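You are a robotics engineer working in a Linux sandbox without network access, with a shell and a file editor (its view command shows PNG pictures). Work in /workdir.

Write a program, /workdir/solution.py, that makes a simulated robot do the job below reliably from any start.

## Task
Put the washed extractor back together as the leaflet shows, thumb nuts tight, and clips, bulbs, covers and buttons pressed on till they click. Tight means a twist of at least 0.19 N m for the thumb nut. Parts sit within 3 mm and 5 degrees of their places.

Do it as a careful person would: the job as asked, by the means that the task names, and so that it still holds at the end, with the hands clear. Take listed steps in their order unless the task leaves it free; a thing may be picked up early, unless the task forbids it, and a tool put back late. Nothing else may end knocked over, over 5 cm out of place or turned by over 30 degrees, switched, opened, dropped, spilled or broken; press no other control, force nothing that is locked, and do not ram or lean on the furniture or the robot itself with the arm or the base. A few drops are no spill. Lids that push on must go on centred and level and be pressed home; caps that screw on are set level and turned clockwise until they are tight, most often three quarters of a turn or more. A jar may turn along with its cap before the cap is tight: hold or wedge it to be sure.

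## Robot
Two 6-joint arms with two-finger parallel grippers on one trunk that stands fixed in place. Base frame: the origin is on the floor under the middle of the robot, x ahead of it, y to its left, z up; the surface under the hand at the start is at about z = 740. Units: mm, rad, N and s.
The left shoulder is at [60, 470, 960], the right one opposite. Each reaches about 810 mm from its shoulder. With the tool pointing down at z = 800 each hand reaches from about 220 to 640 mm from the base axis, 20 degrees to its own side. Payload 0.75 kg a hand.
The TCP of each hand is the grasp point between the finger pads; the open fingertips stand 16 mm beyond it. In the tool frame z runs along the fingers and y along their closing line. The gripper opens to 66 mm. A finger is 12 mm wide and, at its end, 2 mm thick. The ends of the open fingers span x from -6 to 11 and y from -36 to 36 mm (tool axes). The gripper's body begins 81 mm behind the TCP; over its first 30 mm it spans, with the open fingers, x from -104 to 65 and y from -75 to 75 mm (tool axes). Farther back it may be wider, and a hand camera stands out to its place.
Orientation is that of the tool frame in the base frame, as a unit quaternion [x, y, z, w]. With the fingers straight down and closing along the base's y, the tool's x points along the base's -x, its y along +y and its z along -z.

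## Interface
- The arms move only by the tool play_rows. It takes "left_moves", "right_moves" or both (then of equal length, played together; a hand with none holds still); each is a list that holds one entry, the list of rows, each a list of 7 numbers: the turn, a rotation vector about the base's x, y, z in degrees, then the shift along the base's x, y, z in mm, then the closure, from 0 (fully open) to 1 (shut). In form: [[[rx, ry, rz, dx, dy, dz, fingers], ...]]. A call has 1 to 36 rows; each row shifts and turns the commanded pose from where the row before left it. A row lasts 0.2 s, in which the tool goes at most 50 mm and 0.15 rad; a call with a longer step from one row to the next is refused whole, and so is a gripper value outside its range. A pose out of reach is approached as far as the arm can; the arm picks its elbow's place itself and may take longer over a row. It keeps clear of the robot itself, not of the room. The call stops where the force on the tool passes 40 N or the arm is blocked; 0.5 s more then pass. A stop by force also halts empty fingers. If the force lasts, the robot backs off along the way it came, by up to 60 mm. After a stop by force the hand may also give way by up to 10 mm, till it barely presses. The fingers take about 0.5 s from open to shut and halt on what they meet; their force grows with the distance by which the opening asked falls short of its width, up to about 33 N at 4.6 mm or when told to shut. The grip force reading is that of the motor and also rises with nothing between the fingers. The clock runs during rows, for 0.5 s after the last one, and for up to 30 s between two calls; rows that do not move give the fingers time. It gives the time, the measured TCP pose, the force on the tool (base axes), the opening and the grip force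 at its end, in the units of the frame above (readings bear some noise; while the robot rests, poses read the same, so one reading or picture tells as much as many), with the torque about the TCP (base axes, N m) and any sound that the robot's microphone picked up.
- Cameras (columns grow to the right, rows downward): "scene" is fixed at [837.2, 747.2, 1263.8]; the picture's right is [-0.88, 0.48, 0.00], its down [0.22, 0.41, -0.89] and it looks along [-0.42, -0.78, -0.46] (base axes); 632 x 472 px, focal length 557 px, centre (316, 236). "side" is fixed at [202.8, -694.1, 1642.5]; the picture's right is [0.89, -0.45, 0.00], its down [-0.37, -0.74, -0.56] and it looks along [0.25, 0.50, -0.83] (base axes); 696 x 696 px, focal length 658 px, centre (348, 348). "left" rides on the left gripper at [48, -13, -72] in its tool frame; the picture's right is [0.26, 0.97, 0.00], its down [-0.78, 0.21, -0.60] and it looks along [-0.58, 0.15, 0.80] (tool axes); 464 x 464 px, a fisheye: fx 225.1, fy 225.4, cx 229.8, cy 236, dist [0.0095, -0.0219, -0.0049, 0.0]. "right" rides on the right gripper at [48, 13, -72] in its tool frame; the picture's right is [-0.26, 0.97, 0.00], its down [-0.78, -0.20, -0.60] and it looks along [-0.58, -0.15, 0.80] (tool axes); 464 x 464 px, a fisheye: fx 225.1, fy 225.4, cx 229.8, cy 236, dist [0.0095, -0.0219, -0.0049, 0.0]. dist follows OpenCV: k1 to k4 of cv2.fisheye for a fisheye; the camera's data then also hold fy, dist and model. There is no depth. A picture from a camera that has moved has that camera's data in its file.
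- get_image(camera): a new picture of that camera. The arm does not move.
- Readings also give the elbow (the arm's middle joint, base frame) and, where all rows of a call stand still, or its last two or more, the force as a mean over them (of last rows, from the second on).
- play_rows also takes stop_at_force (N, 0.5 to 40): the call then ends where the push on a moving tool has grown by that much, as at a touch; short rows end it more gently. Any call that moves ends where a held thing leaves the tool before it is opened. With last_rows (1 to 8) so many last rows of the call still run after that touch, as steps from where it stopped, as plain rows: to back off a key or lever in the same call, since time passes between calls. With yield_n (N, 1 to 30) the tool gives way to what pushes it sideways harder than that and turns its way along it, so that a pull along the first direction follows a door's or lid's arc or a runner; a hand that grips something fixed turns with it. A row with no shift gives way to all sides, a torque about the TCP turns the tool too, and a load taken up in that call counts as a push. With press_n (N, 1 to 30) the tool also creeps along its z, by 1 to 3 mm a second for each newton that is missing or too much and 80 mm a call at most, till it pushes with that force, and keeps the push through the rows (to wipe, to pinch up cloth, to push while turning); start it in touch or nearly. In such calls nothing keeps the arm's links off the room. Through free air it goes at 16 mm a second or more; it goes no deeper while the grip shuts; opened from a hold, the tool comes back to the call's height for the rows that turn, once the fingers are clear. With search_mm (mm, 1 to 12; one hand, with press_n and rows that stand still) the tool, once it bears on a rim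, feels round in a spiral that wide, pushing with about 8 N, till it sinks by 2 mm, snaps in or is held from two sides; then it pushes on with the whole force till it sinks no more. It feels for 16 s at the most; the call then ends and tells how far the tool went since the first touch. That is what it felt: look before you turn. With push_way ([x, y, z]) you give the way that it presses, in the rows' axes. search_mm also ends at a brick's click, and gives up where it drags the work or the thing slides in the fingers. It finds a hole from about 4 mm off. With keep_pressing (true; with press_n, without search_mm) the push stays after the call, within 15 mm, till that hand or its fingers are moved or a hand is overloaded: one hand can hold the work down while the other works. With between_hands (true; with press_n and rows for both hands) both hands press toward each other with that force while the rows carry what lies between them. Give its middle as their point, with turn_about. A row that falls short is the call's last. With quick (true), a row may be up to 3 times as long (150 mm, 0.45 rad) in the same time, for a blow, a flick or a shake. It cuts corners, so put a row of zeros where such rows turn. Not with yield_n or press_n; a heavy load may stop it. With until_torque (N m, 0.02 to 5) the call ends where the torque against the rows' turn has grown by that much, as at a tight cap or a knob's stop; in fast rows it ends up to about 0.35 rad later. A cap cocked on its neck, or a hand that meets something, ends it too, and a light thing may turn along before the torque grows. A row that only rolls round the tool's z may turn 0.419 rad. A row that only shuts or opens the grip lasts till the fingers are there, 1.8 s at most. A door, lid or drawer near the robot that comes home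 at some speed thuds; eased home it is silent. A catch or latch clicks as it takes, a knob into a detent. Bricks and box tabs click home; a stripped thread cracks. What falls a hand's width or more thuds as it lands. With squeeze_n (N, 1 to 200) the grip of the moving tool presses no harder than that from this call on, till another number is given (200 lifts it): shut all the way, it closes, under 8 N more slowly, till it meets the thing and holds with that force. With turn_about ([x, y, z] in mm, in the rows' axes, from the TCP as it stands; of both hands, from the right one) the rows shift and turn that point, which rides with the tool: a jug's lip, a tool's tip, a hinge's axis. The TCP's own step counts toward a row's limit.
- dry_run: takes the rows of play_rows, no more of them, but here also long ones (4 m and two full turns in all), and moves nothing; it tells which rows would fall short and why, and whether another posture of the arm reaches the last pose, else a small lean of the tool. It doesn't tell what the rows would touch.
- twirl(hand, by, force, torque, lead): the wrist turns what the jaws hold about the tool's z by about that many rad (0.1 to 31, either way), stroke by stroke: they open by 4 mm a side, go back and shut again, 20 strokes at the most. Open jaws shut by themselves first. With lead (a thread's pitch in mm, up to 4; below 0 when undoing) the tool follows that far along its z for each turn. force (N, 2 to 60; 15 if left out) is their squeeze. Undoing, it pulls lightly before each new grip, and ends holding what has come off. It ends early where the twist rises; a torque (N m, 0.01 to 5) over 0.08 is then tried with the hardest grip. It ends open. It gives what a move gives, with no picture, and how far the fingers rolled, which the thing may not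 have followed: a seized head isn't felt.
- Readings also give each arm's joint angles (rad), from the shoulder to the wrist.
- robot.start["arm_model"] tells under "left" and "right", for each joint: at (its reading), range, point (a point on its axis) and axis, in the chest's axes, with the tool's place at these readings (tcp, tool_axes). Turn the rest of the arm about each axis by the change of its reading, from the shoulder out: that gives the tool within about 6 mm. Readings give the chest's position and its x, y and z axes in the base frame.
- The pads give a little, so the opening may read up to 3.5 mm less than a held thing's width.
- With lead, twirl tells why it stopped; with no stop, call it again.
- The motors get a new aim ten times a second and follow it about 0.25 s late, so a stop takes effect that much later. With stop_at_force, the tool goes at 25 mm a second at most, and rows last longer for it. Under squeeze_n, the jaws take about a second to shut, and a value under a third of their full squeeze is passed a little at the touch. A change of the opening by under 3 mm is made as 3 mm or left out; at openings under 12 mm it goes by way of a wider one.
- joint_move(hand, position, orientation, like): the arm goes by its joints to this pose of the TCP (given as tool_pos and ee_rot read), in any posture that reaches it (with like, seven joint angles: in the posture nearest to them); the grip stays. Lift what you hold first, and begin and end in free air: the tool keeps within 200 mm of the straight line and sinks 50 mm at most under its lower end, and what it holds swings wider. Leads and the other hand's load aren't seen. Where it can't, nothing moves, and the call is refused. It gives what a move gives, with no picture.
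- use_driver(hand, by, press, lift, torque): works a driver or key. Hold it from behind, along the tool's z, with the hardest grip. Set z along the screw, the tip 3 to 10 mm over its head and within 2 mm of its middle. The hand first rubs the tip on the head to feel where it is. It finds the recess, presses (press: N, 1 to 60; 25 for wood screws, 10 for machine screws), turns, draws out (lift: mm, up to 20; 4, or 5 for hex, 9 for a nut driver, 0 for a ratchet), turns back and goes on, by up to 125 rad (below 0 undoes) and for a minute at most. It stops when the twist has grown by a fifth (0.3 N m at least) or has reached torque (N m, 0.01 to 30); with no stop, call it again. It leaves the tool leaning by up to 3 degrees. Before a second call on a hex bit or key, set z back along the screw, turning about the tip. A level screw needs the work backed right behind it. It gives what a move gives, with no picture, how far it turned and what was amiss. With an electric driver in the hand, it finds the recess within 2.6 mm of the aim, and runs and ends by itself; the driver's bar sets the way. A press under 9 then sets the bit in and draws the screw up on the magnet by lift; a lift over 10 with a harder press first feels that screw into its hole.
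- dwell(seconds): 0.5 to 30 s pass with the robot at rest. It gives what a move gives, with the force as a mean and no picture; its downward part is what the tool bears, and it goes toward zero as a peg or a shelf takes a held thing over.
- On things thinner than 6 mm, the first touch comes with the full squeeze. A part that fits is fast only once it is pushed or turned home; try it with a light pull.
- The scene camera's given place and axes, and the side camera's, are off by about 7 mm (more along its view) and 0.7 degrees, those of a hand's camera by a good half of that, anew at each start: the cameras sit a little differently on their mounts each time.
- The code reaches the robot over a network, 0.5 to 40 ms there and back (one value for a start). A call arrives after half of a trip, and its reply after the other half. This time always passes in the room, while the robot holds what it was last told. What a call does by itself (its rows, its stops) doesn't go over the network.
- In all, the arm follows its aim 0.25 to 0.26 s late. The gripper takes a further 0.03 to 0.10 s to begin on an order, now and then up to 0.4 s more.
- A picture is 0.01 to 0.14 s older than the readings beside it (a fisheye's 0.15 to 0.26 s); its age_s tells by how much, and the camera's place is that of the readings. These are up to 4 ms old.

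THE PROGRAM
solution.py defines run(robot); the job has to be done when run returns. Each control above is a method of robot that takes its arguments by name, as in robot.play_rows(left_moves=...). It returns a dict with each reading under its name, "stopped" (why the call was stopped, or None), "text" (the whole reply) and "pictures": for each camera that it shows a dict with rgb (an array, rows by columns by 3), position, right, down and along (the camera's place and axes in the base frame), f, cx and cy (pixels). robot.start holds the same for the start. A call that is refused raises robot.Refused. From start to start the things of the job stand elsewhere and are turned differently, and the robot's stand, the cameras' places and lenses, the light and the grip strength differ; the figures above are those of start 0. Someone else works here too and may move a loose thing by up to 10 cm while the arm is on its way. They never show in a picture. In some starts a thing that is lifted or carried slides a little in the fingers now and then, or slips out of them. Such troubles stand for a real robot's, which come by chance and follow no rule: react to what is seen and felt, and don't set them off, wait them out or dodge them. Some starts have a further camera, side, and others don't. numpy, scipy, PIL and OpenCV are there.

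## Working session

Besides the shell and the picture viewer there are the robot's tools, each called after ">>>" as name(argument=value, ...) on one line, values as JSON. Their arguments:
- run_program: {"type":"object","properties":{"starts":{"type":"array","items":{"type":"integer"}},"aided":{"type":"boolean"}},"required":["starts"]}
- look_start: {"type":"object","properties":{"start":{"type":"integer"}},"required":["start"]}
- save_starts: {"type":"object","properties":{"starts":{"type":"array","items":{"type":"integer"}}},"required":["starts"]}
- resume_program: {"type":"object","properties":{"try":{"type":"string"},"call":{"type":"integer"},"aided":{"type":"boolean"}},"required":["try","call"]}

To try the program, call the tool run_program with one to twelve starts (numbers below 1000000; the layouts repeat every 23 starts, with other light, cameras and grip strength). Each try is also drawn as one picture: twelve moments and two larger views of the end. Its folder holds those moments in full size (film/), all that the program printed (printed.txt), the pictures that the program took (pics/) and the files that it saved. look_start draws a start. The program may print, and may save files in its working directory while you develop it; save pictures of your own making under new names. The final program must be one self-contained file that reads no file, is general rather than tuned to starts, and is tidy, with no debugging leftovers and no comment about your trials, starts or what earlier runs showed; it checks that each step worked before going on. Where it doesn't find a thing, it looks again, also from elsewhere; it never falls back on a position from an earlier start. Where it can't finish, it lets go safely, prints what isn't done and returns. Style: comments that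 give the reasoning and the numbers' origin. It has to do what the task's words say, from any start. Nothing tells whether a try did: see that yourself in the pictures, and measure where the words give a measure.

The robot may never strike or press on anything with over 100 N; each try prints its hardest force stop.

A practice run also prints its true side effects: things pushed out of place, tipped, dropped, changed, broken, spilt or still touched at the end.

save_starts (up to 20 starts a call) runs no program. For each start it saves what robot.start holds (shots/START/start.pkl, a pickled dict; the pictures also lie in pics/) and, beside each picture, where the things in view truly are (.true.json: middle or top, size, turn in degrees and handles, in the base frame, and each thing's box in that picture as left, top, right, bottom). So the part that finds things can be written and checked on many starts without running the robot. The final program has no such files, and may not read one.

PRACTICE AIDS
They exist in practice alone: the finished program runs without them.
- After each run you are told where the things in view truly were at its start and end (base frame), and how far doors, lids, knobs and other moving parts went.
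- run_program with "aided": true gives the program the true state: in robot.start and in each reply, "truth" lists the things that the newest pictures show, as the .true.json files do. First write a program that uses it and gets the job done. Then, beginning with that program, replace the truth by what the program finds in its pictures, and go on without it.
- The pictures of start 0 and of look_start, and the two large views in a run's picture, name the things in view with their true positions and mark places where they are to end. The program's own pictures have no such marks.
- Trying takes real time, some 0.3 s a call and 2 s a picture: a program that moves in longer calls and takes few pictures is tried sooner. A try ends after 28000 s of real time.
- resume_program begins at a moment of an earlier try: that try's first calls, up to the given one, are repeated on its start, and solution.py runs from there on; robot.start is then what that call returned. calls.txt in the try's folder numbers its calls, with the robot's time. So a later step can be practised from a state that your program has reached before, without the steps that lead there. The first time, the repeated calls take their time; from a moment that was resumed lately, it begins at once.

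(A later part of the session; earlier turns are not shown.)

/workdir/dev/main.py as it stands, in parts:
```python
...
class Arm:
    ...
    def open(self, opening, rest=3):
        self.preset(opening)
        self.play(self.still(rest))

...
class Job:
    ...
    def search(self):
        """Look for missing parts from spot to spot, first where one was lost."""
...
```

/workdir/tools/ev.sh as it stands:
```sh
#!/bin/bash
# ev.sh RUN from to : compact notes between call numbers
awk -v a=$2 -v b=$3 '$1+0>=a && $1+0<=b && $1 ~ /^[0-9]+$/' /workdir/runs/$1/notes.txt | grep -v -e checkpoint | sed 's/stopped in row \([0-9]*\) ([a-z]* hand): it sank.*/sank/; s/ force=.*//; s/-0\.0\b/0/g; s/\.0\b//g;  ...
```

```bash
cd /workdir && bash tools/ev.sh 022_start112 815 935 | cut -c1-170; cat src/72_planner.py
```

```text
817 - body sup=0.97 n=255 off=[-0.3 0.1 -0.4 -0.1 -0.1 0]
817 r inspect nut at=[0 0 0.3] want=3.33 sup=0.88 n=101 true=[513,-49,803] y51 t0
822 r stroke by=45.00 z=3.30 before=[-0.7 -0.1 0.9] after=[-1.5 0.2 4.2] twist=0.28 F=[-4.7 -5.3 2.6] w=23.70
823 r free twist=0.07 before=[-0.7 -0.1 0.9]
826 - body sup=0.96 n=253 off=[0.1 0 -0.4 -0.1 -0.1 0]
826 r inspect nut at=[0 0 0.3] want=3.30 sup=0.95 n=99 true=[513,-49,803] y51 t0
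830 r stroke by=45.00 z=3.28 before=[0.1 -0.5 -0.6] after=[-1 -2 2.7] twist=0.30 F=[-5.8 -6.1 2] w=23.70
831 r free twist=0.10 before=[0.1 -0.5 -0.6]
833 r TIGHT turned=6.67 firm=3 misses=0 z=3.28
833 l MOVE nut at=[510.5 320.4 743.4] tilts=[0 0] cost=292.23 to=[330 0 740]
837 l find nut merit=0.97 moved=[-0.4 0.4 -0.2 0 0 0]
840 l find nut merit=0.96 moved=[0.1 0.4 0.7 0 0 0]
842 l grip off=[2.2 -0.1 1.4 0 0.5 0.1] missed=0.17 width=23.70 want=24.60
846 l sight nut held=0.97 slid=[-0.8 0.1 -1.7 0 0.6 0] w=23.70
849 l rest off=[-0.9 -0.7 -0.2 -0.4 0.9 0.1] lean=[0 -0.6 0]
851 r MOVE nut at=[329.8 -1 740] tilts=[-35 -35] cost=217.67 to=seat
855 r find nut merit=1.00 moved=[-1.7 -0.4 0.7 0 0 0]
858 r find nut merit=0.99 moved=[-0.3 0 1.2 0 0 0]
860 r grip off=[0.8 -0.1 -0.1 0.2 0.3 0.4] missed=1.18 width=23.30 want=24.60
864 r sight nut held=0.86 slid=[0.7 -0.1 -0.7 0.1 0 0.2] w=23.30
864 - body sup=0.94 n=210 off=[-2 2.8 2 -0.2 -0.3 0.3]
867 r sight nut held=0.93 slid=[0 0 -0.2 0.2 0.1 0.4] w=23.30
867 - body sup=1.00 n=5 off=[0 0.8 0.9 0 0 0]
870 r rest off=[1.3 1.8 -0.1 0 0.3 0] lean=[-0.8 -0.5 -0.6]
872 - SETBACK why=the nut doesn't go in
872 r MOVE nut at=[330.9 2.5 741.9] tilts=[39.9 40] cost=221.65 to=seat
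875 r find nut merit=1.00 moved=[-0.1 1.9 -0.3 -0.1 0.1 0]
878 r find nut merit=0.93 moved=[-0.5 -0.3 0.4 -0.1 0.1 0]
882 r grip off=[1 -0.4 1.2 0.8 -0.2 -0.4] missed=1.42 width=23.30 want=24.60
886 r sight nut held=0.85 slid=[-0.5 -0.2 -1.3 -0.2 0.4 0.4] w=23.30
886 - body sup=1.00 n=118 off=[0.6 -1.8 -0.9 -0.2 0 -0.1]
889 r sight nut held=0.86 slid=[0.3 0.1 -0.6 -0.2 0.1 0.5] w=23.30
889 - body sup=0.99 n=129 off=[-0.1 -0.9 -0.8 -0.2 0 0]
890 r offered at=[0.1 0 16.9] bias=[0 0 0]
891 lower[-0.6 -0.7 13.9][-0.7 -0.4 13.6][-0.9 -0.2 13.5]
896 r sight nut held=0.90 slid=[3.2 0 4 0.2 -0.7 -0.5] w=23.30
896 - body sup=1.00 n=122 off=[1.3 -2 -0.8 -0.2 0.1 -0.6]
899 r sight nut held=0.89 slid=[0.1 0 -0.1 0.1 0 -0.1] w=23.30
899 - body sup=1.00 n=125 off=[0.6 -0.9 -0.7 -0.1 0.1 -0.3]
905 r offered at=[0 -0.7 16.7] bias=[0 0 0]
906 lower[-1.5 0 17.6][-2.1 0.2 14.9][-0.4 -0.6 11.6][-0.6 -0.5 11.4][-0.7 -0.1 11.2][-1.2 0 11.1]
912 > the right: [0.4, -0.3, -2.7]
913 r searched at=[-1 1.1 9]
915 r sight nut held=0.76 slid=[-1.4 -0.2 -1.6 -0.2 2.4 0.4] w=23.30
915 - body sup=0.97 n=117 off=[0.9 -1.6 -0.8 -0.2 0.1 -0.2]
919 - body sup=1.00 n=132 off=[0.5 -0.3 -0.7 -0.2 0.1 -0.2]
919 r inspect nut at=[0 -0.4 1.4] want=9.00 sup=0.94 n=104 true=[641,-55,809] y134 t0
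919 r SWEEP tilt=44 by=45.00 cost=153.69
923 - body sup=1.00 n=139 off=[0.7 -0.4 -1.8 -0.1 0 -0.2]
923 r inspect nut at=[-0.4 -0.1 1.2] want=9.00 sup=0.90 n=102 true=[641,-55,809] y134 t0
929 r stroke by=45.00 z=8.88 before=[0.7 0.6 0.2] after=[-1.9 -0.8 10.2] twist=0.13 F=[-7.4 -7.1 2.1] w=23.30
930 r free twist=-0.01 before=[0.7 0.6 0.2]
933 - body sup=0.99 n=87 off=[0.2 -0.4 -1.7 -0.1 0 0]
933 r inspect nut at=[0 -0.1 1.4] want=8.88 sup=0.80 n=105 true=[641,-55,809] y89 t0
# ----------------------------------------------------------------------------------------------
# Planning: which arm takes a part, with which grip, and where it is set down on the way
# ----------------------------------------------------------------------------------------------

class Scene:
    """All that is known to stand on the table. Fitted parts have their poses in the body's frame."""

    def __init__(self, body, leaflet, ground, loose):
        self.body, self.leaflet, self.ground = body, leaflet, ground
        self.loose, self.fitted = loose, []

    def parts(self, skip=None):
        return ([(p.kind, p.pose) for p in self.loose if p is not skip]
                + [(p.kind, self.body @ p.pose) for p in self.fitted if p is not skip])

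    def missing(self):
        counts = {kind: count - sum(k is kind for k, _ in self.parts()) for kind, count in COUNTS.items()}
        return {kind: count for kind, count in counts.items() if count > 0}

    def covers(self, skip=None):
        """What can hide the body from a camera."""
        return [(kind.solids, T) for kind, T in self.parts(skip)]

    def things(self, skip=None):
        """What can hide a part from a camera."""
        return [(BODY, self.body), (LEAFLET, self.leaflet)] + self.covers(skip)

    def floor(self, P):
        """The height of the flat surface under each point; NaN where none is known."""
        own = apply(inverse(self.body), P * [1, 1, 0]) * [1, 1, 0]
        off = BODY[0].beside(own)
        return np.where(off > 2, self.ground.floor_at(P), np.where((off < -2) & (distance(OPENINGS, own) > 1), self.body[2, 3], np.nan))

    def flat_spots(self):
        """Places on the table, the trays and the body, there also right over the wells."""
        P = np.vstack([apply(self.body, np.c_[WELLS, (0, 0)]), level_grid((250, -600), (740, 600), 0, 10).reshape(-1, 3)])
        P[:, 2] = np.where(BODY[0].beside(apply(inverse(self.body), P)) < 0, self.body[2, 3], self.ground.floor_at(P))
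        return P[np.isfinite(P[:, 2])]

    def bears(self, kind, spot, yaw):
        """Whether the part would stand firm there; a large one may bridge an opening of the body."""
        if kind.radius < 40:
            reach = 0.6 * kind.radius + 8 + 14 * (kind is BULB)  # a bulb may topple
            return bool(np.all(self.floor(spot + spread_out(reach, reach / 3, *np.eye(3)[:2])) == spot[2]))
        rim = 0.94 * kind.rims[kind.rims[:, 2] == 0, :3] @ rot_z(yaw).T
        rim = rim[self.floor(spot + rim) == spot[2]]
        return len(rim) > 0 and (rim @ circle(0, 0, 0, 1)[:, :3].T).max(0).min() > 15

    def obstacles(self, skip=None, more=()):
        return Obstacles([(BODY, HOLES, self.body), (FITTINGS, [], self.body), (LEAFLET, [], self.leaflet), (ROBOT_BASE, [], pose())]
                         + [([TRAY], [TRAY_HOLLOW], T) for T in self.ground.trays] + [(STAND, [], pose(p=spot)) for spot in self.ground.stands]
                         + [(kind.solids, HOLLOWS.get(kind, []), T) for kind, T in (*self.parts(skip), *more)])


class Move:
    """One arm picks a part up and brings it to a goal: its seat, or a resting place on the way."""

    def __init__(self, arm, pick, place, goal, seat=None):
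        self.arm, self.pick, self.place, self.goal, self.seat = arm, pick, place, goal, seat
        self.cost = pick.cost + place.cost


def match(arm, picks, places, goal):
    """The cheapest move with the same hold at both ends, or None."""
    best, bounds = None, {key: picks.bound[key] + places.bound[key] for key in picks.bound if key in places.bound}
    for key in sorted(bounds, key=bounds.get):
        if bounds[key] < cost_of(best) and picks.best(key) and places.best(key):
            best = cheapest([best, Move(arm, picks.best(key), places.best(key), goal)])
    return best


@functools.cache
def footprint(kind):
    """Points all over a standing part's foot, close enough that no stud fits between them."""
    P = spread_out(kind.radius, 5, *np.eye(3)[:2])
    return np.vstack([P[np.min([solid.beside(P) for solid in kind.solids], 0) < 0], kind.rims[::2, :3]])


class Planner:
    """The moves that bring one part to one seat. Fitting it is finer work than picking it up, so
    the hand's posture counts double there. A lying part is stood up first."""
    DETOUR = 60  # what it costs to set a part down on the way

    def __init__(self, scene, arms, part, seat):
        self.scene, self.arms, self.part, self.kind, self.seat = scene, arms, part, part.kind, seat
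        self.goal = scene.body @ seat.at(seat.depth)
        self.picks = {arm: Options(arm, self.kind, part.pose, scene.obstacles(), picking=True) for arm in arms}
        self.places = self.options_at(self.goal, lifts=seat.lifts, weight=2)
        self.direct = None if is_lying(part.pose) else self.match(self.picks, self.places, self.goal)
        if self.direct:
            self.direct.seat = seat
        self.estimate = min(cost_of(self.direct), easiest(self.picks) + easiest(self.places) + self.DETOUR + 40)
        if is_lying(part.pose):  # it had better stay with the arm that is to fit it
            self.estimate = min(self.estimate, *(cost_of(self.picks[arm].easiest()) + cost_of(self.places[arm].easiest()) for arm in arms))

    def options_at(self, T, **how):
        obstacles = self.scene.obstacles(self.part, [(self.kind, T)])
        return {arm: Options(arm, self.kind, T, obstacles, **how) for arm in self.arms}

    def match(self, picks, places, goal):
        return cheapest(match(arm, picks[arm], places[arm], goal) for arm in self.arms)

    def move(self):
        """The first move, or None."""
        return self.direct if cost_of(self.direct) <= self.estimate else cheapest([self.direct, self.relayed()])

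    def resting_places(self, upright, avoid):
        """Poses in which the part can wait, the likeliest to serve first."""
        kind, scene, out = self.kind, self.scene, []
        givers, takers = ([arm for arm in self.arms if cost_of(options[arm].easiest()) < easiest(options) + 60] for options in (self.picks, self.places))
        if not takers or not givers:
            return
        spots, obstacles = scene.flat_spots(), scene.obstacles(self.part)
        if avoid or is_lying(self.part.pose):
            spots = spots[(spots[:, 2] < TABLE + 10) & (distance(BODY, apply(inverse(scene.body), spots)) > 30)]
        for solids, T in avoid:
            spots = spots[distance(solids, apply(inverse(T), spots)) > kind.radius + 30]
        far = sum(np.min([np.maximum(np.hypot(*(spots - arm.kin.shoulder)[:, :2].T), 540) for arm in arms], 0) ** 3
                  for arms in ((givers, takers) if upright else (givers,)))
        far = far + 2e4 * np.hypot(*(spots - self.goal[:3, 3])[:, :2].T) + 3e6 * np.maximum(scene.ground.front + 50 - spots[:, 0], 0)
        turns = range(0, 180, 15) if kind.period else (0,) if upright else range(0, 360, 45)
        for spot in spots[np.argsort(far)[:2500]]:
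            if any(norm(spot - taken) < (22 if upright and kind is not BULB else 45) for taken in out):
                continue
            for yaw in np.array(turns) * DEG + yaw_of(scene.body):
                T = pose(rot_z(yaw), spot) if upright else lying(kind, spot, yaw, spot[2])
                P = apply(T, footprint(kind))
                P[:, 2] = np.maximum(P[:, 2], spot[2] + 6)
                if scene.bears(kind, spot, yaw) and obstacles.room(P, 5.5) >= 0:
                    out.append(spot)
                    yield T

    def onward(self, T, there, anywhere):
        """What the rest of the way costs from a resting place, given the grips there."""
        if is_lying(T):
            upright = pose(p=apply(T, (self.kind.radius, 0, self.kind.height / 2)))
            return cost_of(self.match(there, self.options_at(upright), upright)) + 2 * self.DETOUR
        anywhere = anywhere or easiest(there) < easiest(self.picks) - 40
        further = easiest(there) + easiest(self.places) + 3 * self.DETOUR if anywhere else np.inf
        return min(cost_of(self.match(there, self.places, self.goal)), further)

    def relayed(self, avoid=()):
        """The move to the best resting place, which keeps clear of some things to avoid; or None.
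        One more move has to bring the part home, unless it is stood up, put out of the way or
        brought within easier reach."""
        best, lies = None, is_lying(self.part.pose)
        can_stand = not lies or any(picks.best(key) for picks in self.picks.values() for key in STEEP if key in picks.bound)
        for upright in [True] * can_stand + [False] * lies:
            served = 0
            for T in itertools.islice(self.resting_places(upright, avoid), 200):
                there = self.options_at(T)
                onward = self.onward(T, there, lies or avoid)
                first = onward < np.inf and self.match(self.picks, there, T)
                if first:
                    first.cost += onward + self.DETOUR
                    best, served = cheapest([best, first]), served + 1
                    if served > 15:
                        break
        return best


def share_out(scene, arms, seats):
    """The ways to share like parts out among their seats, each a list of plans; the cheapest first."""
    parts = [part for part in scene.loose if part.kind is seats[0].kind]
    plans = {(part, seat): Planner(scene, arms, part, seat) for part in parts for seat in seats}
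    shares = [sorted((plans[pair] for pair in zip(some, order)), key=lambda plan: plan.estimate)
              for some in itertools.permutations(parts, min(len(parts), len(seats))) for order in itertools.permutations(seats)]
    return sorted(shares, key=lambda share: sum(min(plan.estimate, 999) for plan in share))


def choose(scene, arms, seats):
    """The part and the move to go on with, or None."""
    return next(((plan.part, plan.move) for share in share_out(scene, arms, seats) for plan in share if plan.move), None)


def put_aside(scene, arms, part, avoid):
    """The move that takes a part away from some things, or None."""
    seat = min((seat for seats in STEPS for seat in seats if seat.kind is part.kind), key=lambda seat: norm(apply(scene.body, (*seat.place, 0)) - part.middle))
    return Planner(scene, arms, part, seat).relayed(avoid)


def make_room(scene, arms, seats, limit):
    """A small part and the move that puts it aside, if without such parts in the way these seats
    could be filled for less than the limit; or None."""
    trial = copy.copy(scene)
    trial.loose = [p for p in scene.loose if p.kind is seats[0].kind or p.kind.radius > 25]
    chosen = choose(trial, arms, seats)
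    if chosen:
        part, move = chosen
        needed = np.vstack([apply(move.goal, footprint(part.kind))] + [apply(g.tool, hand_cloud(g.opening)[0]) for g in (move.pick, move.place)])
        blockers = [p for p in scene.loose if p not in trial.loose and distance(p.kind.solids, apply(inverse(p.pose), needed)).min() < 10]
        for blocker in blockers if move.cost + Planner.DETOUR * len(blockers) < limit else ():
            aside = put_aside(scene, arms, blocker, [([Cylinder(70, -99, 99)], T) for T in (part.pose, move.goal, move.pick.tool @ pose(p=-100 * UP))])
            if aside:
                return blocker, aside
    return None


def grip_in_place(scene, arms, kind, seat, shift=None):
    """The easiest grip on a part in its seat, as a move that goes nowhere; or None. If the body is
    to be slid by it, it has to serve all along the way."""
    moves, T = [], scene.body @ seat.at(seat.depth)
    for arm in arms:
        options = Options(arm, kind, T, scene.obstacles(None, [(kind, T)]))
        for grip in (grip for some in options.by_key.values() for grip in some if shift is not None):
            way = shift / norm(shift)
            lever = abs(np.cross(T[:3, 3] - arm.kin.shoulder, way)[2])  # the waist stalls at 20 N on about 500 mm
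            sideways = norm(np.cross(grip.tool[:3, 1], way))  # friction alone then holds the knob
            grip.cost = max(grip.cost, *strain(arm, np.array(lane(grip.tool, shift)))) + 1.5 * max(0, lever - 450) + 50 * sideways ** 2
        options.rank()
        grip = options.easiest()
        moves += [Move(arm, grip, grip, T, seat)] if cost_of(grip) < np.inf else []
    return cheapest(moves)


def lane(T, shift):
    """The poses of a thing as it is slid along."""
    return [shifted(T, share * shift) for share in np.linspace(0, 1, int(norm(shift) / 15) + 2)[1:]]


def in_lane(parts, body, shift):
    """The parts that the body would run into, or come so near that the hand couldn't get at them."""
    def hindered(part):
        now, *later = (distance(BODY, apply(inverse(T) @ part.pose, part.kind.rims[:, :3])).min() for T in (body, *lane(body, shift)))
        return min(later) < 12 or later[-1] < min(45, now - 15)

    return list(filter(hindered, parts))


def way_to_pull(scene, arms, steps):
    """How far and which way to pull the body toward the robot, so that far seats come nearer and
    the hand gets at what lies behind it; None if the steps to come gain little by that."""
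    plans = [plan for seats in steps if seats for plan in share_out(scene, arms, seats)[0]]
    hard = [plan for plan in plans if max(easiest(plan.picks), easiest(plan.places)) > 115]  # at the very end of the reach, or hemmed in

    def burden(trial):
        return sum(min((Planner(trial, arms, plan.part, plan.seat) if plan.part in trial.loose else plan).estimate, 500) for plan in hard)

    def leeway(T):
        return min((TRAY.beside(apply(inverse(tray) @ T, TOP_EDGES[:, :3])).min() for tray in scene.ground.trays), default=99)

    best, found = burden(scene) - 25, None
    for length, heading in itertools.product(range(30, 106, 15), np.arange(150, 211, 7.5) * DEG):
        shift = (length + 10) * toward(heading)  # the pull may end short
        poses, trial = lane(scene.body, shift), copy.copy(scene)
        blockers = in_lane(scene.loose, scene.body, shift)
        trial.body, trial.loose = shifted(scene.body, length * toward(heading)), [p for p in scene.loose if p not in blockers]
        cost = 0.4 * length + 10 * len(blockers) + 2 * max(0, 20 - min(map(leeway, poses)))
        off_table = apply(poses[-1], BODY[0].rim(0)[:, :3])[:, 0].min() < max(225, scene.ground.front - 40)
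        if cost < best and not off_table and min(map(leeway, poses)) > min(3, leeway(scene.body) - 2):
            cost += burden(trial)
            if cost < best:
                best, found = cost, shift
    return found


class Sweep:
    """The headings (degrees) between which an arm can turn a nut with one tilt of the hand."""
    OPENING = 36
    PLUMB = 1.08  # at this tilt the wrist stands over the nut, so that the last joint alone turns

    def __init__(self, arm, tilt, headings, cost):
        self.arm, self.tilt, self.high, self.low = arm, tilt, headings[-1], headings[0]
        self.cost = cost + 3000 / (self.high - self.low)  # short strokes are many strokes


def sweeps(arm, tilt, ends, obstacles):
    """Every stretch of headings over which the hand can hold a nut at both ends of its way."""
    bearing, (points, wanted), run = arm.kin.bearing(ends[0][:3, 3]) / DEG, hand_cloud(Sweep.OPENING), []
    for heading in bearing + np.arange(-120, 121, 7.5):
        tools = np.array([pose(rot_z(heading * DEG), T[:3, 3]) @ grasp(NUT, 0, tilt) for T in ends])
        costs = strain(arm, tools)
        if max(costs) == np.inf or obstacles.room(apply(tools[-1], points), 0.7 * wanted) < 0:
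            run = []
            continue
        run.append((heading, max(costs)))
        for first in range(len(run) - 4):
            yield Sweep(arm, tilt, [h for h, _ in run[first:]], max(cost for _, cost in run[first:]))


def best_sweep(scene, arms, nut, seat):
    ends, obstacles = [scene.body @ seat.at(z) for z in (seat.rest, seat.depth)], scene.obstacles(nut)
    return cheapest(sweep for arm in arms for tilt in (Sweep.PLUMB, *TILTS) if tilt > 0 for sweep in sweeps(arm, tilt, ends, obstacles))
```

```bash
cd /workdir && cat > /tmp/ins.py <<'E'
import glob,re,sys,collections
import numpy as np
rows=[]
for d in sorted(sum((glob.glob(f'/workdir/runs/{p}_*') for p in sys.argv[1:]),[])):
    cur=None
    for l in open(d+'/notes.txt'):
        w=l.split()
        if ' MOVE ' in l:
            cur=None
            if 'to=seat' in l:
                cur=dict(run=d[-8:].replace('start','').strip('_t'),n=w[0],kind=l.split(' MOVE ')[1].split(' at=')[0].split()[-1] if 'filter' not in l else l.split(' MOVE ')[1].split()[0],tilt=float(re.search(r'tilts=\[\S+ (\S+)\]',l)[1]),cost=float(re.search(r'cost=(\S+)',l)[1]),offers=0,again=0,fail=''); rows.append(cur)
        if not cur: continue
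        if ' offered ' in l: cur['offers']+=1
        if ' AGAIN ' in l: cur['again']+=1
        if 'SETBACK' in l or 'FAILED' in l: cur['fail']=l.split('why=')[-1].strip()[-22:]; cur=None
rows=[r for r in rows if r['offers'] or 'go in' in r['fail']]
B=collections.defaultdict(list)
for r in rows: B[r['kind'],0 if abs(r['tilt'])<12 else 1 if abs(r['tilt'])<27 else 2].append(r)
for k in sorted({k for k,_ in B}):
    print(k.ljust(9),' | '.join(f"n={len(v):3d} retry={sum(r['offers']>1 for r in v)} again={sum(r['again']>0 for r in v)} fail={sum(bool(r['fail']) for r in v)}" for v in (B[k,i] for i in range(3))))
for r in rows:
    if r['fail'] or r['offers']>2 or r['kind']=='nut' and abs(r['tilt'])>26: print(*r.values())
E
python3 /tmp/ins.py 016 017 022; cat src/70_plan.py
```

```text
bulb      n= 50 retry=0 again=0 fail=1 | n=  0 retry=0 again=0 fail=0 | n=  0 retry=0 again=0 fail=0
button    n= 56 retry=2 again=2 fail=3 | n= 13 retry=0 again=0 fail=0 | n= 10 retry=0 again=0 fail=0
charcoal  n= 33 retry=7 again=0 fail=0 | n= 17 retry=4 again=0 fail=2 | n=  5 retry=2 again=0 fail=2
clip      n= 47 retry=0 again=0 fail=2 | n=  6 retry=0 again=0 fail=0 | n=  1 retry=0 again=0 fail=0
cover     n= 51 retry=3 again=3 fail=0 | n=  0 retry=0 again=0 fail=0 | n=  1 retry=0 again=0 fail=0
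cup       n= 21 retry=0 again=0 fail=1 | n=  4 retry=0 again=0 fail=0 | n=  1 retry=0 again=0 fail=0
grease    n= 29 retry=0 again=0 fail=0 | n= 17 retry=2 again=0 fail=0 | n=  4 retry=0 again=0 fail=0
guard     n= 12 retry=1 again=0 fail=0 | n=  7 retry=1 again=0 fail=0 | n=  7 retry=0 again=0 fail=0
impeller  n= 11 retry=0 again=0 fail=0 | n=  9 retry=3 again=0 fail=0 | n=  4 retry=0 again=0 fail=0
nut       n= 32 retry=2 again=0 fail=0 | n= 28 retry=1 again=0 fail=2 | n= 16 retry=2 again=0 fail=5
46 572 nut 15.0 80.08 1 0  nut doesn't get tight
46 967 charcoal -20.0 144.95 4 0 l filter doesn't go in
46 1085 charcoal 27.0 151.09 2 0 l filter doesn't go in
46 1423 bulb 0.1 16.42 1 0  in sight and in reach
46 1557 button -0.1 15.81 4 0 d button doesn't go in
46 1639 button -0.1 17.07 2 1 grip on the red button
52 760 nut -28.0 142.67 1 0  nut doesn't get tight
55 706 nut 27.0 122.08 1 0 
56 150 nut 27.0 105.05 1 0  nut doesn't get tight
56 478 nut 27.0 118.81 1 0  nut doesn't get tight
58 128 nut 27.0 120.42 1 0 
58 529 nut 21.0 98.22 1 0  nut doesn't get tight
58 1223 clip 0.0 24.58 1 0 the clip doesn't go in
58 1260 clip 0.0 26.06 0 0 the clip doesn't go in
59 1267 charcoal -0.5 43.3 4 0 
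66 211 nut 27.0 115.09 2 0 
66 940 nut -35.0 146.68 1 0  in sight and in reach
66 1388 charcoal 27.0 207.64 4 0 l filter doesn't go in
70 665 nut -35.0 153.03 1 0 
71 805 nut -35.0 154.77 1 0 
73 131 impeller -20.0 110.36 3 0 
73 783 nut 27.0 147.63 1 0 
74 950 charcoal 15.0 112.92 4 0 l filter doesn't go in
80 428 nut 27.0 117.97 1 0 
80 967 charcoal 0.0 35.99 5 0 
84 712 nut 27.0 113.13 1 0 
84 1119 charcoal 0.0 36.68 3 0 
85 189 nut 27.0 111.87 1 0 
85 1618 button 0.0 16.71 1 1 ip on the green button
112 149 nut 27.0 114.14 1 0 
112 851 nut -35.0 217.67 0 0 humb nut doesn't go in
112 872 nut 40.0 221.65 2 0 
112 1775 cup 0.0 30.18 0 0 ease cup doesn't go in
# ----------------------------------------------------------------------------------------------
# Grips, and the room that they need
# ----------------------------------------------------------------------------------------------

TILTS = (0, 8, 15, 21, 27, 32, 36, 40, 44, 48, 52, -10, -20, -28, -35)
STEEP = (40, 45, 50, 55, 60, -40, -45)  # a lying bulb is stood up by leaning the hand the other way
BULB_GRIP = 18.5  # the pads' middle over its foot
ALL_ROUND = range(0, 360, 15)
# How a standing part is gripped: the lowest fingertip's height over its foot, and the width
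# between the pads for each heading of the hand in the part's frame.
TAB = {90: 8, 270: 8, 0: 39, 180: 39}
GRIPS = {kind: (tip, width if isinstance(width, dict) else dict.fromkeys(ALL_ROUND, width)) for kind, tip, width in (
    (IMPELLER, 7, 22), (GUARD, 8, 22), (CHARCOAL, 12, TAB), (GREASE, 10, {90: 8, 270: 8, 0: 44, 180: 44}), (CUP, 22, {0: 33, 180: 33}),
    (NUT, 4, 24.6), (CLIP, 8, 15.6), (BULB, 14, 16), (COVER, 15, 43), *((b, 7, 20) for b in BUTTONS.values()))}
HOLLOWS = {IMPELLER: [Cylinder(41, 3, 99)]}
ROBOT_BASE = [Box(180, 700, 0, 880)]  # the hand is kept out of this by the arm's own control


def edge_points(corners, pairs, step):
    return np.vstack([np.linspace(corners[a], corners[b], int(norm(corners[a] - corners[b]) / step) + 2) for a, b in pairs])


def box_points(low, high, step):
    axes = [np.linspace(a, b, int((b - a) / step) + 2) for a, b in zip(low, high)]
    return np.stack(np.meshgrid(*axes), -1).reshape(-1, 3)


# A finger is a wedge. The side that its own camera can't see is as thick as the other one.
FAR_SIDE = np.array([(-0.8, 0, 16), (-0.8, 2, 16), (-23, 5, -30), (-22, 20, -30), (-31, 9, -62), (-31, 24, -62)])
FINGER_POINTS = np.vstack([edge_points(BLADE, ((0, 1), (2, 3), (1, 6), (2, 5), (5, 8)), 6), KNUCKLE,
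                           edge_points(FAR_SIDE, ((0, 2), (1, 3), (2, 3), (2, 4), (3, 5)), 6)])
# The gripper's body fills its given bounds only as a cross: the rail, a housing, the camera.
HAND_POINTS = np.vstack([box_points((-24, -75, -111), (24, 75, -77), 14), box_points((-104, -24, -130), (-45, 24, -91), 14),
                         *(np.linspace((x, -25, z), (x, 25, z), 7) for x, z in ((45, -75), (56, -68), (66, -77), (58, -90)))])


@functools.cache
def hand_cloud(opening):
    """Points on the gripper, and the room that each should have: more the farther it is from the tips."""
    points = np.vstack([*both_fingers(FINGER_POINTS, opening), HAND_POINTS])
    return points, 1.5 + 0.04 * np.linalg.norm(points - [4, 0, 16], axis=1).clip(0, 100) * (points[:, 2] < 8)


def tilt_of(T):
    """In degrees; above 0 the camera is on the hand's lower side."""
    return np.degrees(np.arctan2(-T[..., 2, 0], -T[..., 2, 2]))


@functools.cache
def grasp(kind, heading, tilt):
    """The tool's pose in the frame of a standing part."""
    R = tool_axes(heading * DEG, tilt * DEG)
    drop = -((BLADE[:2] - PAD) @ R[2]).min()
    return pose(R, (GRIPS[kind][0] + drop if kind is not BULB else BULB_GRIP) * UP - R @ PAD)


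@dataclasses.dataclass
class Grip:
    """A tool pose on a part. Two grips have the same key if the part sits alike in the fingers.
    Askew, the pads turn the part as they close; lift is how far over its place it is let go."""
    key: object
    tool: np.ndarray
    width: float
    cost: float = 0.0
    askew: float = 0.0
    lift: float = 0.0
    opening: float = None


@functools.cache
def standing_grips(kind, lifts):
    """Every way to have a standing part in the hand, in its frame."""
    out = []
    for (heading, width), lift in itertools.product(GRIPS[kind][1].items(), lifts):
        ends = kind in (CHARCOAL, GREASE) and heading % 180 == 0  # a tab's ends give a poor hold on its turn
        for tilt in TILTS if kind is not BULB else {*TILTS, *STEEP}:
            out.append(Grip((tilt, heading % 180) if kind.period else tilt, raised(grasp(kind, heading, tilt), lift), width, 12 * ends + lift, lift=lift))
    return out


@functools.cache
def lying_grips(kind, picking):
    """Every way to have a lying part in the hand, in a level frame at its foot with x toward its
    top. Only a square hold by its sides serves to stand it up; any other can bring it nearer."""
    def grip(key, heading, tilt, along, width, askew):
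        R = tool_axes((heading + askew) * DEG, tilt * DEG)
        return Grip(key, pose(R, (along, 0, 0) - R @ PAD), width, 1.5 * abs(askew) + 15 * (width > 2 * kind.radius), askew * DEG)

    out = []
    for askew in (0, 15, -15, 30, -30, 45, -45) if picking else (0,):
        for heading, tilt in itertools.product((0, 180), TILTS):
            out.append(grip((tilt, heading), heading, tilt, BULB_GRIP, 2 * kind.radius, askew))
            out += [grip((tilt, heading + 90), heading + 90, tilt, kind.height / 2, kind.height, askew)] if abs(askew) < 20 else []
        out += [grip(key, 180 * (key < 0), key - 90 * np.sign(key), BULB_GRIP, 2 * kind.radius, askew) for key in STEEP if abs(askew) < 20]
    return out


class Obstacles:
    """Things for the hand to keep clear of: each its solids, the hollows in them and its pose."""

    def __init__(self, things):
        self.things = [(solids, hollows, inverse(T)) for solids, hollows, T in things]
        corners = [apply(T, bounds(tuple(solids))) for solids, _, T in things]
        self.low, self.high = np.array([c.min(0) for c in corners]), np.array([c.max(0) for c in corners])

    def room(self, P, wanted, cap=0.0):
        """How much more room than wanted the tightest of the points has, up to a cap; any value
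        below zero if it has less."""
        wanted, columns = np.broadcast_to(wanted, len(P)), np.ascontiguousarray(P.T)
        least = min(cap, 3 * (columns[2] - TABLE - wanted).min() + 2)
        low, high = self.low - wanted.max() - cap, self.high + wanted.max() + cap
        for i in np.flatnonzero(((low < columns.max(1)) & (high > columns.min(1))).all(1)):
            near = ((columns > low[i, :, None]) & (columns < high[i, :, None])).all(0)
            if least >= 0 and near.any():
                solids, hollows, back = self.things[i]
                inside = apply(back, P[near])
                d = distance(solids, inside)
                least = min(least, ((np.maximum(d, -distance(hollows, inside)) if hollows else d) - wanted[near]).min())
        return least


@functools.cache
def bounds(solids):
    """The corners of a box round some solids."""
    P = np.vstack([s.rim(z)[:, :3] for s in solids for z in (s.low, s.high)])
    return np.array(list(itertools.product(*zip(P.min(0), P.max(0)))))


def strain(arm, tools):
    """What each of a stack of tool poses costs by the arm's posture, also 25 mm higher, and by what
    went wrong near it; infinite if it can't be taken."""
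    spare = np.minimum(arm.kin.spare(tools), arm.kin.spare(pose(p=25 * UP) @ tools))
    q, tilt = arm.kin.solve(tools).T / DEG, tilt_of(tools)
    grazing = np.maximum(0, tilt - 27) + 2 * np.maximum(0, tilt - 40)  # the camera then sees the work nearly edge on
    cost = (abs(tilt) + grazing + 0.6 * np.maximum(0, 40 - spare) + 6 * np.maximum(0, 10 - spare) + 0.04 * abs(q[5]) + 0.05 * abs(q[3])
            + 0.5 * np.maximum(0, 28 - q[4]))
    for failed in arm.failed:
        cost += 60 * (np.linalg.norm((tools - failed) * [64, 64, 64, 1], axis=(1, 2)) < 35)  # 35 mm or 22 degrees
    return np.where(spare < 0, np.inf, cost)


def tightness(obstacles, grip):
    """What a grip costs by what stands round it and over it, and the opening to come and go with."""
    width = grip.width / np.cos(grip.askew) + 14 * abs(np.tan(grip.askew))
    for play, share, cost in ((14, 1.0, 0), (8, 0.4, 60)):  # with a poorer margin where it has to be
        opening = min(FULL_OPENING, round(width + play))
        points, wanted = hand_cloud(opening)
        least = obstacles.room(apply(grip.tool, points), share * wanted, 8)
        if least >= 0:
            least = obstacles.room(apply(raised(grip.tool, 30), points), share * wanted, least)
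        if least >= 0:
            return cost + 3 * (8 - least), opening
    return np.inf, None


class Options:
    """An arm's grips on a part at one pose, by key. The costly check for room is made on demand."""

    def __init__(self, arm, kind, T, obstacles, picking=False, lifts=(0,), weight=1.0):
        self.obstacles, self.by_key, self.checked = obstacles, {}, {}
        if is_lying(T):
            grips, T = lying_grips(kind, picking), pose(rot_z(np.arctan2(T[1, 2], T[0, 2])), T[:3, 3])
        else:
            grips = standing_grips(kind, lifts)
        tools = T @ np.array([grip.tool for grip in grips])
        for grip, tool, cost in zip(grips, tools, strain(arm, tools)):
            if cost < np.inf:
                self.by_key.setdefault(grip.key, []).append(dataclasses.replace(grip, tool=tool, cost=weight * (grip.cost + cost)))
        self.rank()

    def rank(self):
        for some in self.by_key.values():
            some.sort(key=lambda grip: grip.cost)
        self.bound = {key: some[0].cost for key, some in self.by_key.items()}

    def best(self, key):
        if key not in self.checked:
            best = None
            for grip in self.by_key[key]:
                if best and grip.cost >= best.cost:
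                    break
                more, grip.opening = tightness(self.obstacles, grip)
                grip.cost += more
                best = cheapest([best, grip]) if grip.opening else best
            self.checked[key] = best
        return self.checked[key]

    def easiest(self):
        best = None
        for key in sorted(self.bound, key=self.bound.get):
            if not best or self.bound[key] < best.cost:
                best = cheapest([best, self.best(key)])
        return best


def cheapest(things):
    return min(filter(None, things), key=lambda thing: thing.cost, default=None)


def cost_of(thing):
    return thing.cost if thing else np.inf


def easiest(options):
    """The cost of the easiest of all arms' grips."""
    return cost_of(cheapest(own.easiest() for own in options.values()))
```

```bash
cd /workdir && bash tools/ev.sh 022_start112 1775 1815 | cut -c1-150; echo; bash tools/ev.sh 017_start85 1618 1700 | grep -v -e " body " -e find | cut -c1-130; cat src/20_picture.py
```

```text
1775 r MOVE grease cup at=[361.1 -1.7 740] tilts=[0 0] cost=30.18 to=seat
1779 r find grease cup merit=0.85 moved=[1.8 1.3 1.8 0 -0.1 0.3]
1782 r find grease cup merit=0.88 moved=[-0.5 -0.5 0.8 0 -0.1 -0.1]
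1786 r grip off=[0.3 -0.6 0 -0.3 0.7 -0.1] missed=0.63 width=32.50 want=33
1790 r sight grease cup held=0.83 slid=[-1.8 -0.1 -5.7 -0.2 0.1 0.2] w=32.10
1790 - body sup=0.95 n=315 off=[0.7 4.2 0.6 0.1 0 -0.1]
1793 r sight grease cup held=0.82 slid=[0.2 0 -0.4 0 0.5 -0.1] w=32.10
1793 - body sup=0.85 n=122 off=[0.6 0.5 3.4 0.2 -0.1 -0.4]
1797 r rest off=[-1.6 -0.6 -1.3 0.2 -0.2 -0.1] lean=[0.5 -1.4 -0.1]
1799 - SETBACK why=the grease cup doesn't go in
1799 r MOVE grease cup at=[362.6 -1.5 742.6] tilts=[-0.1 0] cost=37.74 to=seat
1802 r find grease cup merit=0.95 moved=[2.3 1.6 -0.4 0 -0.1 0]
1805 r find grease cup merit=0.79 moved=[-0.4 -0.6 0.4 0 0 0.1]
1810 r grip off=[-0.8 0.6 -0.6 -0.1 0.1 -0.1] missed=0.75 width=32.50 want=33
1814 r sight grease cup held=0.80 slid=[-1.4 0 -0.7 -0.2 -0.6 -0.2] w=32.50
1814 - body sup=0.98 n=149 off=[-3 1.8 0.3 -0.1 0.1 0.2]

1618 - search green button found=[('green button', [444, 282, 744], 0.46)]
1618 l MOVE green button at=[444.4 281.9 743.9] tilts=[0 0] cost=16.71 to=seat
1629 l grip off=[0.8 -2.8 5.3 0.3 0.2 0.1] missed=2.51 width=17.60 want=20
1633 l sight green button held=0.25 slid=[0.9 -0.3 0.3 -0.1 -0.2 0] w=17.60
1636 l sight green button held=0.38 slid=[7.6 -0.6 5.9 -0.3 0.3 0] w=17.60
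1642 l offered at=[1 0.8 14.9] bias=[0 0 0]
1643 lower[1 0.6 9.3][0 0.3 4.8][0.2 -0.1 -0.3]
1646 l pressed by=20 at=[-4.4 -2.7 -15] F=[2.1 -3.8 10.8] w=17.40
1647 l pressed by=27 at=[-4.2 -2.3 -15.4] F=[-1.1 2.3 30.6] w=17.40
1648 l pressed by=33 at=[-4.4 -1.9 -15.5] F=[-3 4.1 35] w=17.40
1649 l relaxed at=[-4.8 -2.7 -13.8] F=[-2.5 3.3 1.2]
1653 l inspect green button at=[-0.3 -3.1 1.2] want=1.00 sup=0.32 n=75 true=
1653 l AGAIN tilt=0.03
1656 l inspect green button at=[-1.1 -2.4 -2.1] want=1.00 sup=0.27 n=75 true=
1662 l grip off=[0.7 0.2 0 0.1 0.4 0] missed=0.46 width=5.70 want=20
1664 - SETBACK why=no good grip on the green button
1664 l MOVE green button at=[312.5 60.1 793.8] tilts=[0.2 0.2] cost=20.06 to=seat
1667 - SETBACK why=the green button isn't where it was
1670 - search found=[]
1673 - search found=[]
1676 - search found=[]
1679 - search found=[]
1682 - search found=[]
1686 - search found=[]
1690 - search found=[]
1694 - search found=[]
1698 - search found=[]
# ----------------------------------------------------------------------------------------------
# Shapes. A solid is an upright cylinder or box; an edge sample is a point and a tangent, with the
# top face on the tangent's left.
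# ----------------------------------------------------------------------------------------------

def line(a, b, step=4.0):
    a, b = np.array(a, float), np.array(b, float)
    count = max(2, int(norm(b - a) / step))
    share = (np.arange(count)[:, None] + 1) / (count + 1)
    return np.hstack([a + share * (b - a), np.tile((b - a) / norm(b - a), (count, 1))])


def circle(x, y, z, r, step=3.0):
    a = np.linspace(0, 2 * np.pi, max(16, int(2 * np.pi * r / step)), endpoint=False)
    return np.stack([x + r * np.cos(a), y + r * np.sin(a), z + 0 * a, -np.sin(a), np.cos(a), 0 * a], 1)


def rectangle(x, y, z, half_x, half_y, step=4.0):
    corners = [(x + i * half_x, y + j * half_y, z) for i, j in ((-1, -1), (1, -1), (1, 1), (-1, 1))]
    return np.vstack([line(corners[i - 1], corners[i], step) for i in range(4)])


def hole(edges):
    return edges * [1, 1, 1, -1, -1, -1]


class Cylinder:
    def __init__(self, radius, low, high, x=0.0, y=0.0):
        self.radius, self.low, self.high, self.middle = radius, low, high, np.array([x, y])

    def rim(self, z):
        return circle(*self.middle, z, self.radius, max(2.0, self.radius / 10))

    def uprights(self, eye):
        """Where the side's outline stands as seen from the eye."""
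        d = eye[:2] - self.middle
        half = np.arccos(min(self.radius / (norm(d) + 1e-9), 1))
        return [self.middle + self.radius * rot_z(np.arctan2(d[1], d[0]) + s * half)[:2, 0] for s in (-1, 1)]

    def beside(self, P):
        return np.hypot(*(P[:, :2] - self.middle).T) - self.radius

    def crossing(self, P, D):
        """The stretch of each ray P + t D that lies within the outline."""
        p, d = P[:, :2] - self.middle, D[:, :2]
        a, b = (d * d).sum(1) + 1e-12, (p * d).sum(1)
        root = np.sqrt(np.maximum(b * b - a * ((p * p).sum(1) - self.radius ** 2), 0))
        return (-b - root) / a, (-b + root) / a


class Box:
    def __init__(self, half_x, half_y, low, high, x=0.0, y=0.0, corner=0.0):
        self.half, self.low, self.high, self.middle = np.array([half_x, half_y]), low, high, np.array([x, y])
        self.corner = corner  # the radius of its upright edges

    def rim(self, z):
        edges = rectangle(*self.middle, z, *self.half)
        return edges[self.beside(edges) < 0.2]

    def uprights(self, eye):
        axes = [self.middle + (self.half - self.corner) * (i, j) for i in (-1, 1) for j in (-1, 1)]
        return [u for a in axes for u in Cylinder(self.corner, 0, 0, *a).uprights(eye)] if self.corner else axes

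    def beside(self, P):
        d = np.abs(P[:, :2] - self.middle) - self.half + self.corner
        return np.hypot(*np.maximum(d, 0).T) + np.minimum(d.max(1), 0) - self.corner

    def crossing(self, P, D):
        ends = (np.array([-self.half, self.half])[:, None] + self.middle - P[:, :2]) / (D[:, :2] + 1e-9)
        return ends.min(0).max(1), ends.max(0).min(1)


def distance(solids, P):
    """From each point to the nearest solid; below zero inside one."""
    out = np.full(len(P), np.inf)
    for solid in solids:
        a, b = solid.beside(P), np.maximum(solid.low - P[:, 2], P[:, 2] - solid.high)
        out = np.minimum(out, np.hypot(np.maximum(a, 0), np.maximum(b, 0)) + np.minimum(np.maximum(a, b), 0))
    return out


def hidden(solids, P, eye):
    """Which points have more than a millimetre of solid between them and the eye."""
    D = eye - P
    length, out = np.linalg.norm(D, axis=1), np.zeros(len(P), bool)
    for solid in solids:
        enter, leave = solid.crossing(P, D)
        ends = (np.array([[solid.low], [solid.high]]) - P[:, 2]) / (D[:, 2] + 1e-9)
        inside = np.minimum(np.minimum(leave, ends.max(0)), 1) - np.maximum(np.maximum(enter, ends.min(0)), 0)
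        out |= inside * length > 1
    return out


def outline(solids, others, eye):
    """The edge samples that bound some solids as seen from the eye, less those behind others."""
    E = np.vstack([s.rim(z) for s in solids for z in (s.low, s.high)]
                  + [line((*u, s.low), (*u, s.high), 2) for s in solids if s.high - s.low > 4 for u in s.uprights(eye)])
    across = np.cross(eye - E[:, :3], E[:, 3:])
    across /= np.linalg.norm(across, axis=1, keepdims=True) + 1e-9
    left, right = (hidden(solids, 2 * (E[:, :3] + 0.6 * s * across) - eye, eye) for s in (1, -1))
    return np.where(right[:, None], hole(E), E)[(left != right) & ~hidden(others, E[:, :3], eye)]


# ----------------------------------------------------------------------------------------------
# Pictures and edge fitting
# ----------------------------------------------------------------------------------------------

MESH = "mesh"  # as a tone: the picture's texture


class Picture:
    """A hand camera's fisheye picture. Points are given in the camera's frame."""

    def __init__(self, data):
        self.raw = np.asarray(data["rgb"], np.uint8)
        self.cast = np.ones(3, np.float32)
        self.focal = np.array([data["f"], data.get("fy", data["f"])])
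        self.centre = np.array([data["cx"], data["cy"]])
        self.dist = np.array(data["dist"])
        axes = np.array([data["right"], data["down"], data["along"]]).T
        self.pose = self.given = pose(Rotation.from_matrix(axes).as_matrix(), data["position"])
        self.free = self.disc = np.zeros(self.raw.shape[:2], np.uint8)  # free: the lens's disc less the fingers
        cv2.circle(self.disc, tuple(int(c) for c in self.centre), 233, 1, -1)
        self.disc[[0, 1, -2, -1]] = self.disc[:, [0, 1, -2, -1]] = 0

    def logs(self):
        """The logs of the colours, a little blurred; in them a contrast is the same in light and shade."""
        return cv2.GaussianBlur(np.log(self.raw + np.float32(15)), (0, 0), 0.8)

    def texture(self):
        """High on a mesh, which varies in two directions at once; low on faces and straight edges."""
        both = cv2.GaussianBlur(np.sqrt(cv2.cornerMinEigenVal(self.logs.mean(2), 5, 3).clip(0)), (0, 0), 2.2)
        return 150 * both / (cv2.blur(cv2.dilate(both, np.ones((21, 21))), (9, 9)) + 0.008)

    def pale(self):
        """High for white alone."""
        return np.minimum.reduce(cv2.split(self.raw)).astype(np.float32)

    def _stretch(self, angle):
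        a, k = np.minimum(angle * angle, 1.7), self.dist
        return 1 + a * (k[0] + a * (k[1] + a * (k[2] + a * k[3])))

    def project(self, P):
        r = np.hypot(P[..., 0], P[..., 1]) + 1e-9
        angle = np.arctan2(r, P[..., 2])
        return P[..., :2] * (angle * self._stretch(angle) / r)[..., None] * self.focal + self.centre

    def ray(self, uv):
        x = (np.asarray(uv, float) - self.centre) / self.focal
        angle = r = np.hypot(x[..., 0], x[..., 1]) + 1e-9
        for _ in range(6):
            angle = r / self._stretch(angle)
        return np.concatenate([x * (np.sin(angle) / r)[..., None], np.cos(angle)[..., None]], -1)

    @staticmethod
    def sample(image, uv):
        """The image's values at a list or a grid of pixels."""
        if not uv.size:
            return np.zeros(uv.shape[:-1] + image.shape[2:], image.dtype)
        if uv.ndim == 2:  # OpenCV takes rows of limited length
            return np.concatenate([Picture.sample(image, uv[None, i:i + 30000])[0] for i in range(0, len(uv), 30000)])
        return cv2.remap(image, uv.astype(np.float32), None, cv2.INTER_LINEAR)

    def pixels(self, points):
        """The pixels of points in the base frame."""
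        return self.project(apply(inverse(self.pose), points))

    def without(self, loops):
        """A copy with some closed lines of the base frame struck out."""
        rest = copy.copy(self)
        rest.free = cv2.polylines(self.free.copy(), [self.pixels(P).round().astype(np.int32) for P in loops], True, 0, 7)
        return rest

    def unhidden(self, points, things):
        """Which points lie clear of the things, each its solids and its pose."""
        shown = np.ones(len(points), bool)
        for solids, T in things:
            back = inverse(T)
            shown &= ~hidden(solids, apply(back, points), apply(back, self.pose[:3, 3]))
        return shown

    def sees(self, points, things=()):
        """Which points lie clear of the fingers too."""
        return (self.sample(self.free, self.pixels(points)) > 0) & self.unhidden(points, things)

    def strengths(self, T, edges, shifts, tone, contrast):
        """For each shift of a thing at T and each of its edge samples: how much of its contrast
        the picture has there (0 to 1), and whether the fingers leave it in view."""
        P = apply(T, edges[:, :3])
        along = self.pixels(P + 0.1 * edges[:, 3:] @ T[:3, :3].T) - self.pixels(P)
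        across = 1.8 * along[:, ::-1] * [1, -1] / (np.linalg.norm(along, axis=1, keepdims=True) + 1e-9)
        uv, image = self.pixels(P + shifts[:, None]), self.texture if tone is MESH else self.logs
        step = self.sample(image, uv + across) - self.sample(image, uv - across)
        if tone is MESH:
            strength = step / 25
        else:
            strength = np.linalg.norm(step, axis=2) / 0.3 if tone is None else step @ np.float32(tone) / min(0.7 * contrast, 0.4)
        return strength.clip(0, 1), self.sample(self.free, uv)

    def offsets(self, T, edges, reach, tone):
        """For each edge sample of a thing at T (base frame): how far along its normal the picture
        has an edge (px), how steep that is, and how the offset changes with a small motion of the
        thing in its own axes. With a tone (a mix of the colours, or an image) only a rise of it
        toward the face counts, without one any change of colour."""
        M = inverse(self.pose) @ T
        P = apply(M, edges[:, :3])
        uv = self.project(P)
        slopes = np.stack([self.project(P + 0.01 * axis) - uv for axis in M[:3, :3].T], 1) * 100
        along = (slopes * edges[:, 3:, None]).sum(1)
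        along /= np.linalg.norm(along, axis=1, keepdims=True) + 1e-9
        normal = along[:, ::-1] * [1, -1]
        steps = np.arange(-reach - 1, reach + 1.01, 0.5)
        grid = uv[:, None] + steps[:, None] * normal[:, None]
        image = tone if isinstance(tone, np.ndarray) else self.texture if tone is MESH else self.raw
        profile = sum(self.sample(image, grid + k * along[:, None]).astype(np.float32) for k in (-0.8, 0, 0.8)) / 3
        if isinstance(tone, tuple):
            profile = profile @ (tone / self.cast)
        rise, at = (profile[:, 3:] - profile[:, :-3]) / 1.5, (steps[3:] + steps[:-3]) / 2
        if rise.ndim == 3:
            rise = np.linalg.norm(rise, axis=2)
        peak = (rise[:, 1:-1] >= rise[:, :-2]) & (rise[:, 1:-1] > rise[:, 2:])
        merit = peak * np.maximum(rise[:, 1:-1], 0) * np.exp(-(at[1:-1] / reach) ** 2)
        best, row = merit.argmax(1) + 1, np.arange(len(uv))
        a, b, c = rise[row, best - 1], rise[row, best], rise[row, best + 1]
        offset = at[best] + np.clip(0.25 * (a - c) / np.minimum(a - 2 * b + c, -1e-6), -0.5, 0.5)
        shift = (slopes * normal[:, None]).sum(2)
        sharp = 0.45 if tone is MESH else 1  # a mesh's border is ragged
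        return sharp * offset, b * (merit.max(1) > 0), sharp * np.hstack([shift, np.cross(edges[:, :3], shift)])


class Fit:
    """A thing's pose refined on the edges of a picture, looked for within so many pixels, round
    after round. `edges(T)` gives them, as pairs of samples and the tone that shows them. The prior
    is a pose and its spread along and about the given axes. Blur and shading make a thing look a
    little larger or smaller (`bleed`, in px, give or take `doubt`), which says nothing of its distance."""

    def __init__(self, picture, T, edges, reaches, prior, spread, axes=np.eye(3), bleed=0.0, doubt=0.01):
        own = np.eye(7) / np.r_[spread, doubt][:, None]
        own[:6, :6] = own[:6, :6] @ np.kron(np.eye(2), axes.T @ T[:3, :3])
        stiffness = information = own.T @ own
        self.pose, self.support, self.count = T, 0.0, 0
        for reach in reaches:
            groups = [(samples[picture.sees(apply(self.pose, samples[:, :3]))], tone) for samples, tone in edges(self.pose)]
            seen = [picture.offsets(self.pose, samples, reach, tone) for samples, tone in groups if len(samples)]
            if not seen:
                break
            offset, slope, J = (np.concatenate(x) for x in zip(*seen))
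            offset, J = offset + bleed, np.c_[J, np.ones(len(J))]
            trust, pull, x = np.clip((slope - 2.5) / 10, 0, 1), np.r_[gap(self.pose, prior), 0], np.zeros(7)  # grain stays under 2.5
            for share in (1, 0.5, 0.3, 0.2):  # outliers lose their say step by step
                weight = 2 * trust / (1 + ((offset - J @ x) / max(reach * share, 0.6)) ** 2) ** 2
                information = J.T @ (J * weight[:, None]) + stiffness
                x = np.linalg.solve(information, J.T @ (weight * offset) + stiffness @ pull)
            self.pose = self.pose @ small(x[:6])
            agree = np.minimum(4 * trust, 1) * (np.abs(offset - J @ x) < 0.9)
            self.support, self.count = float(agree.mean()), len(offset)
        self.information = information[:6, :6]
```

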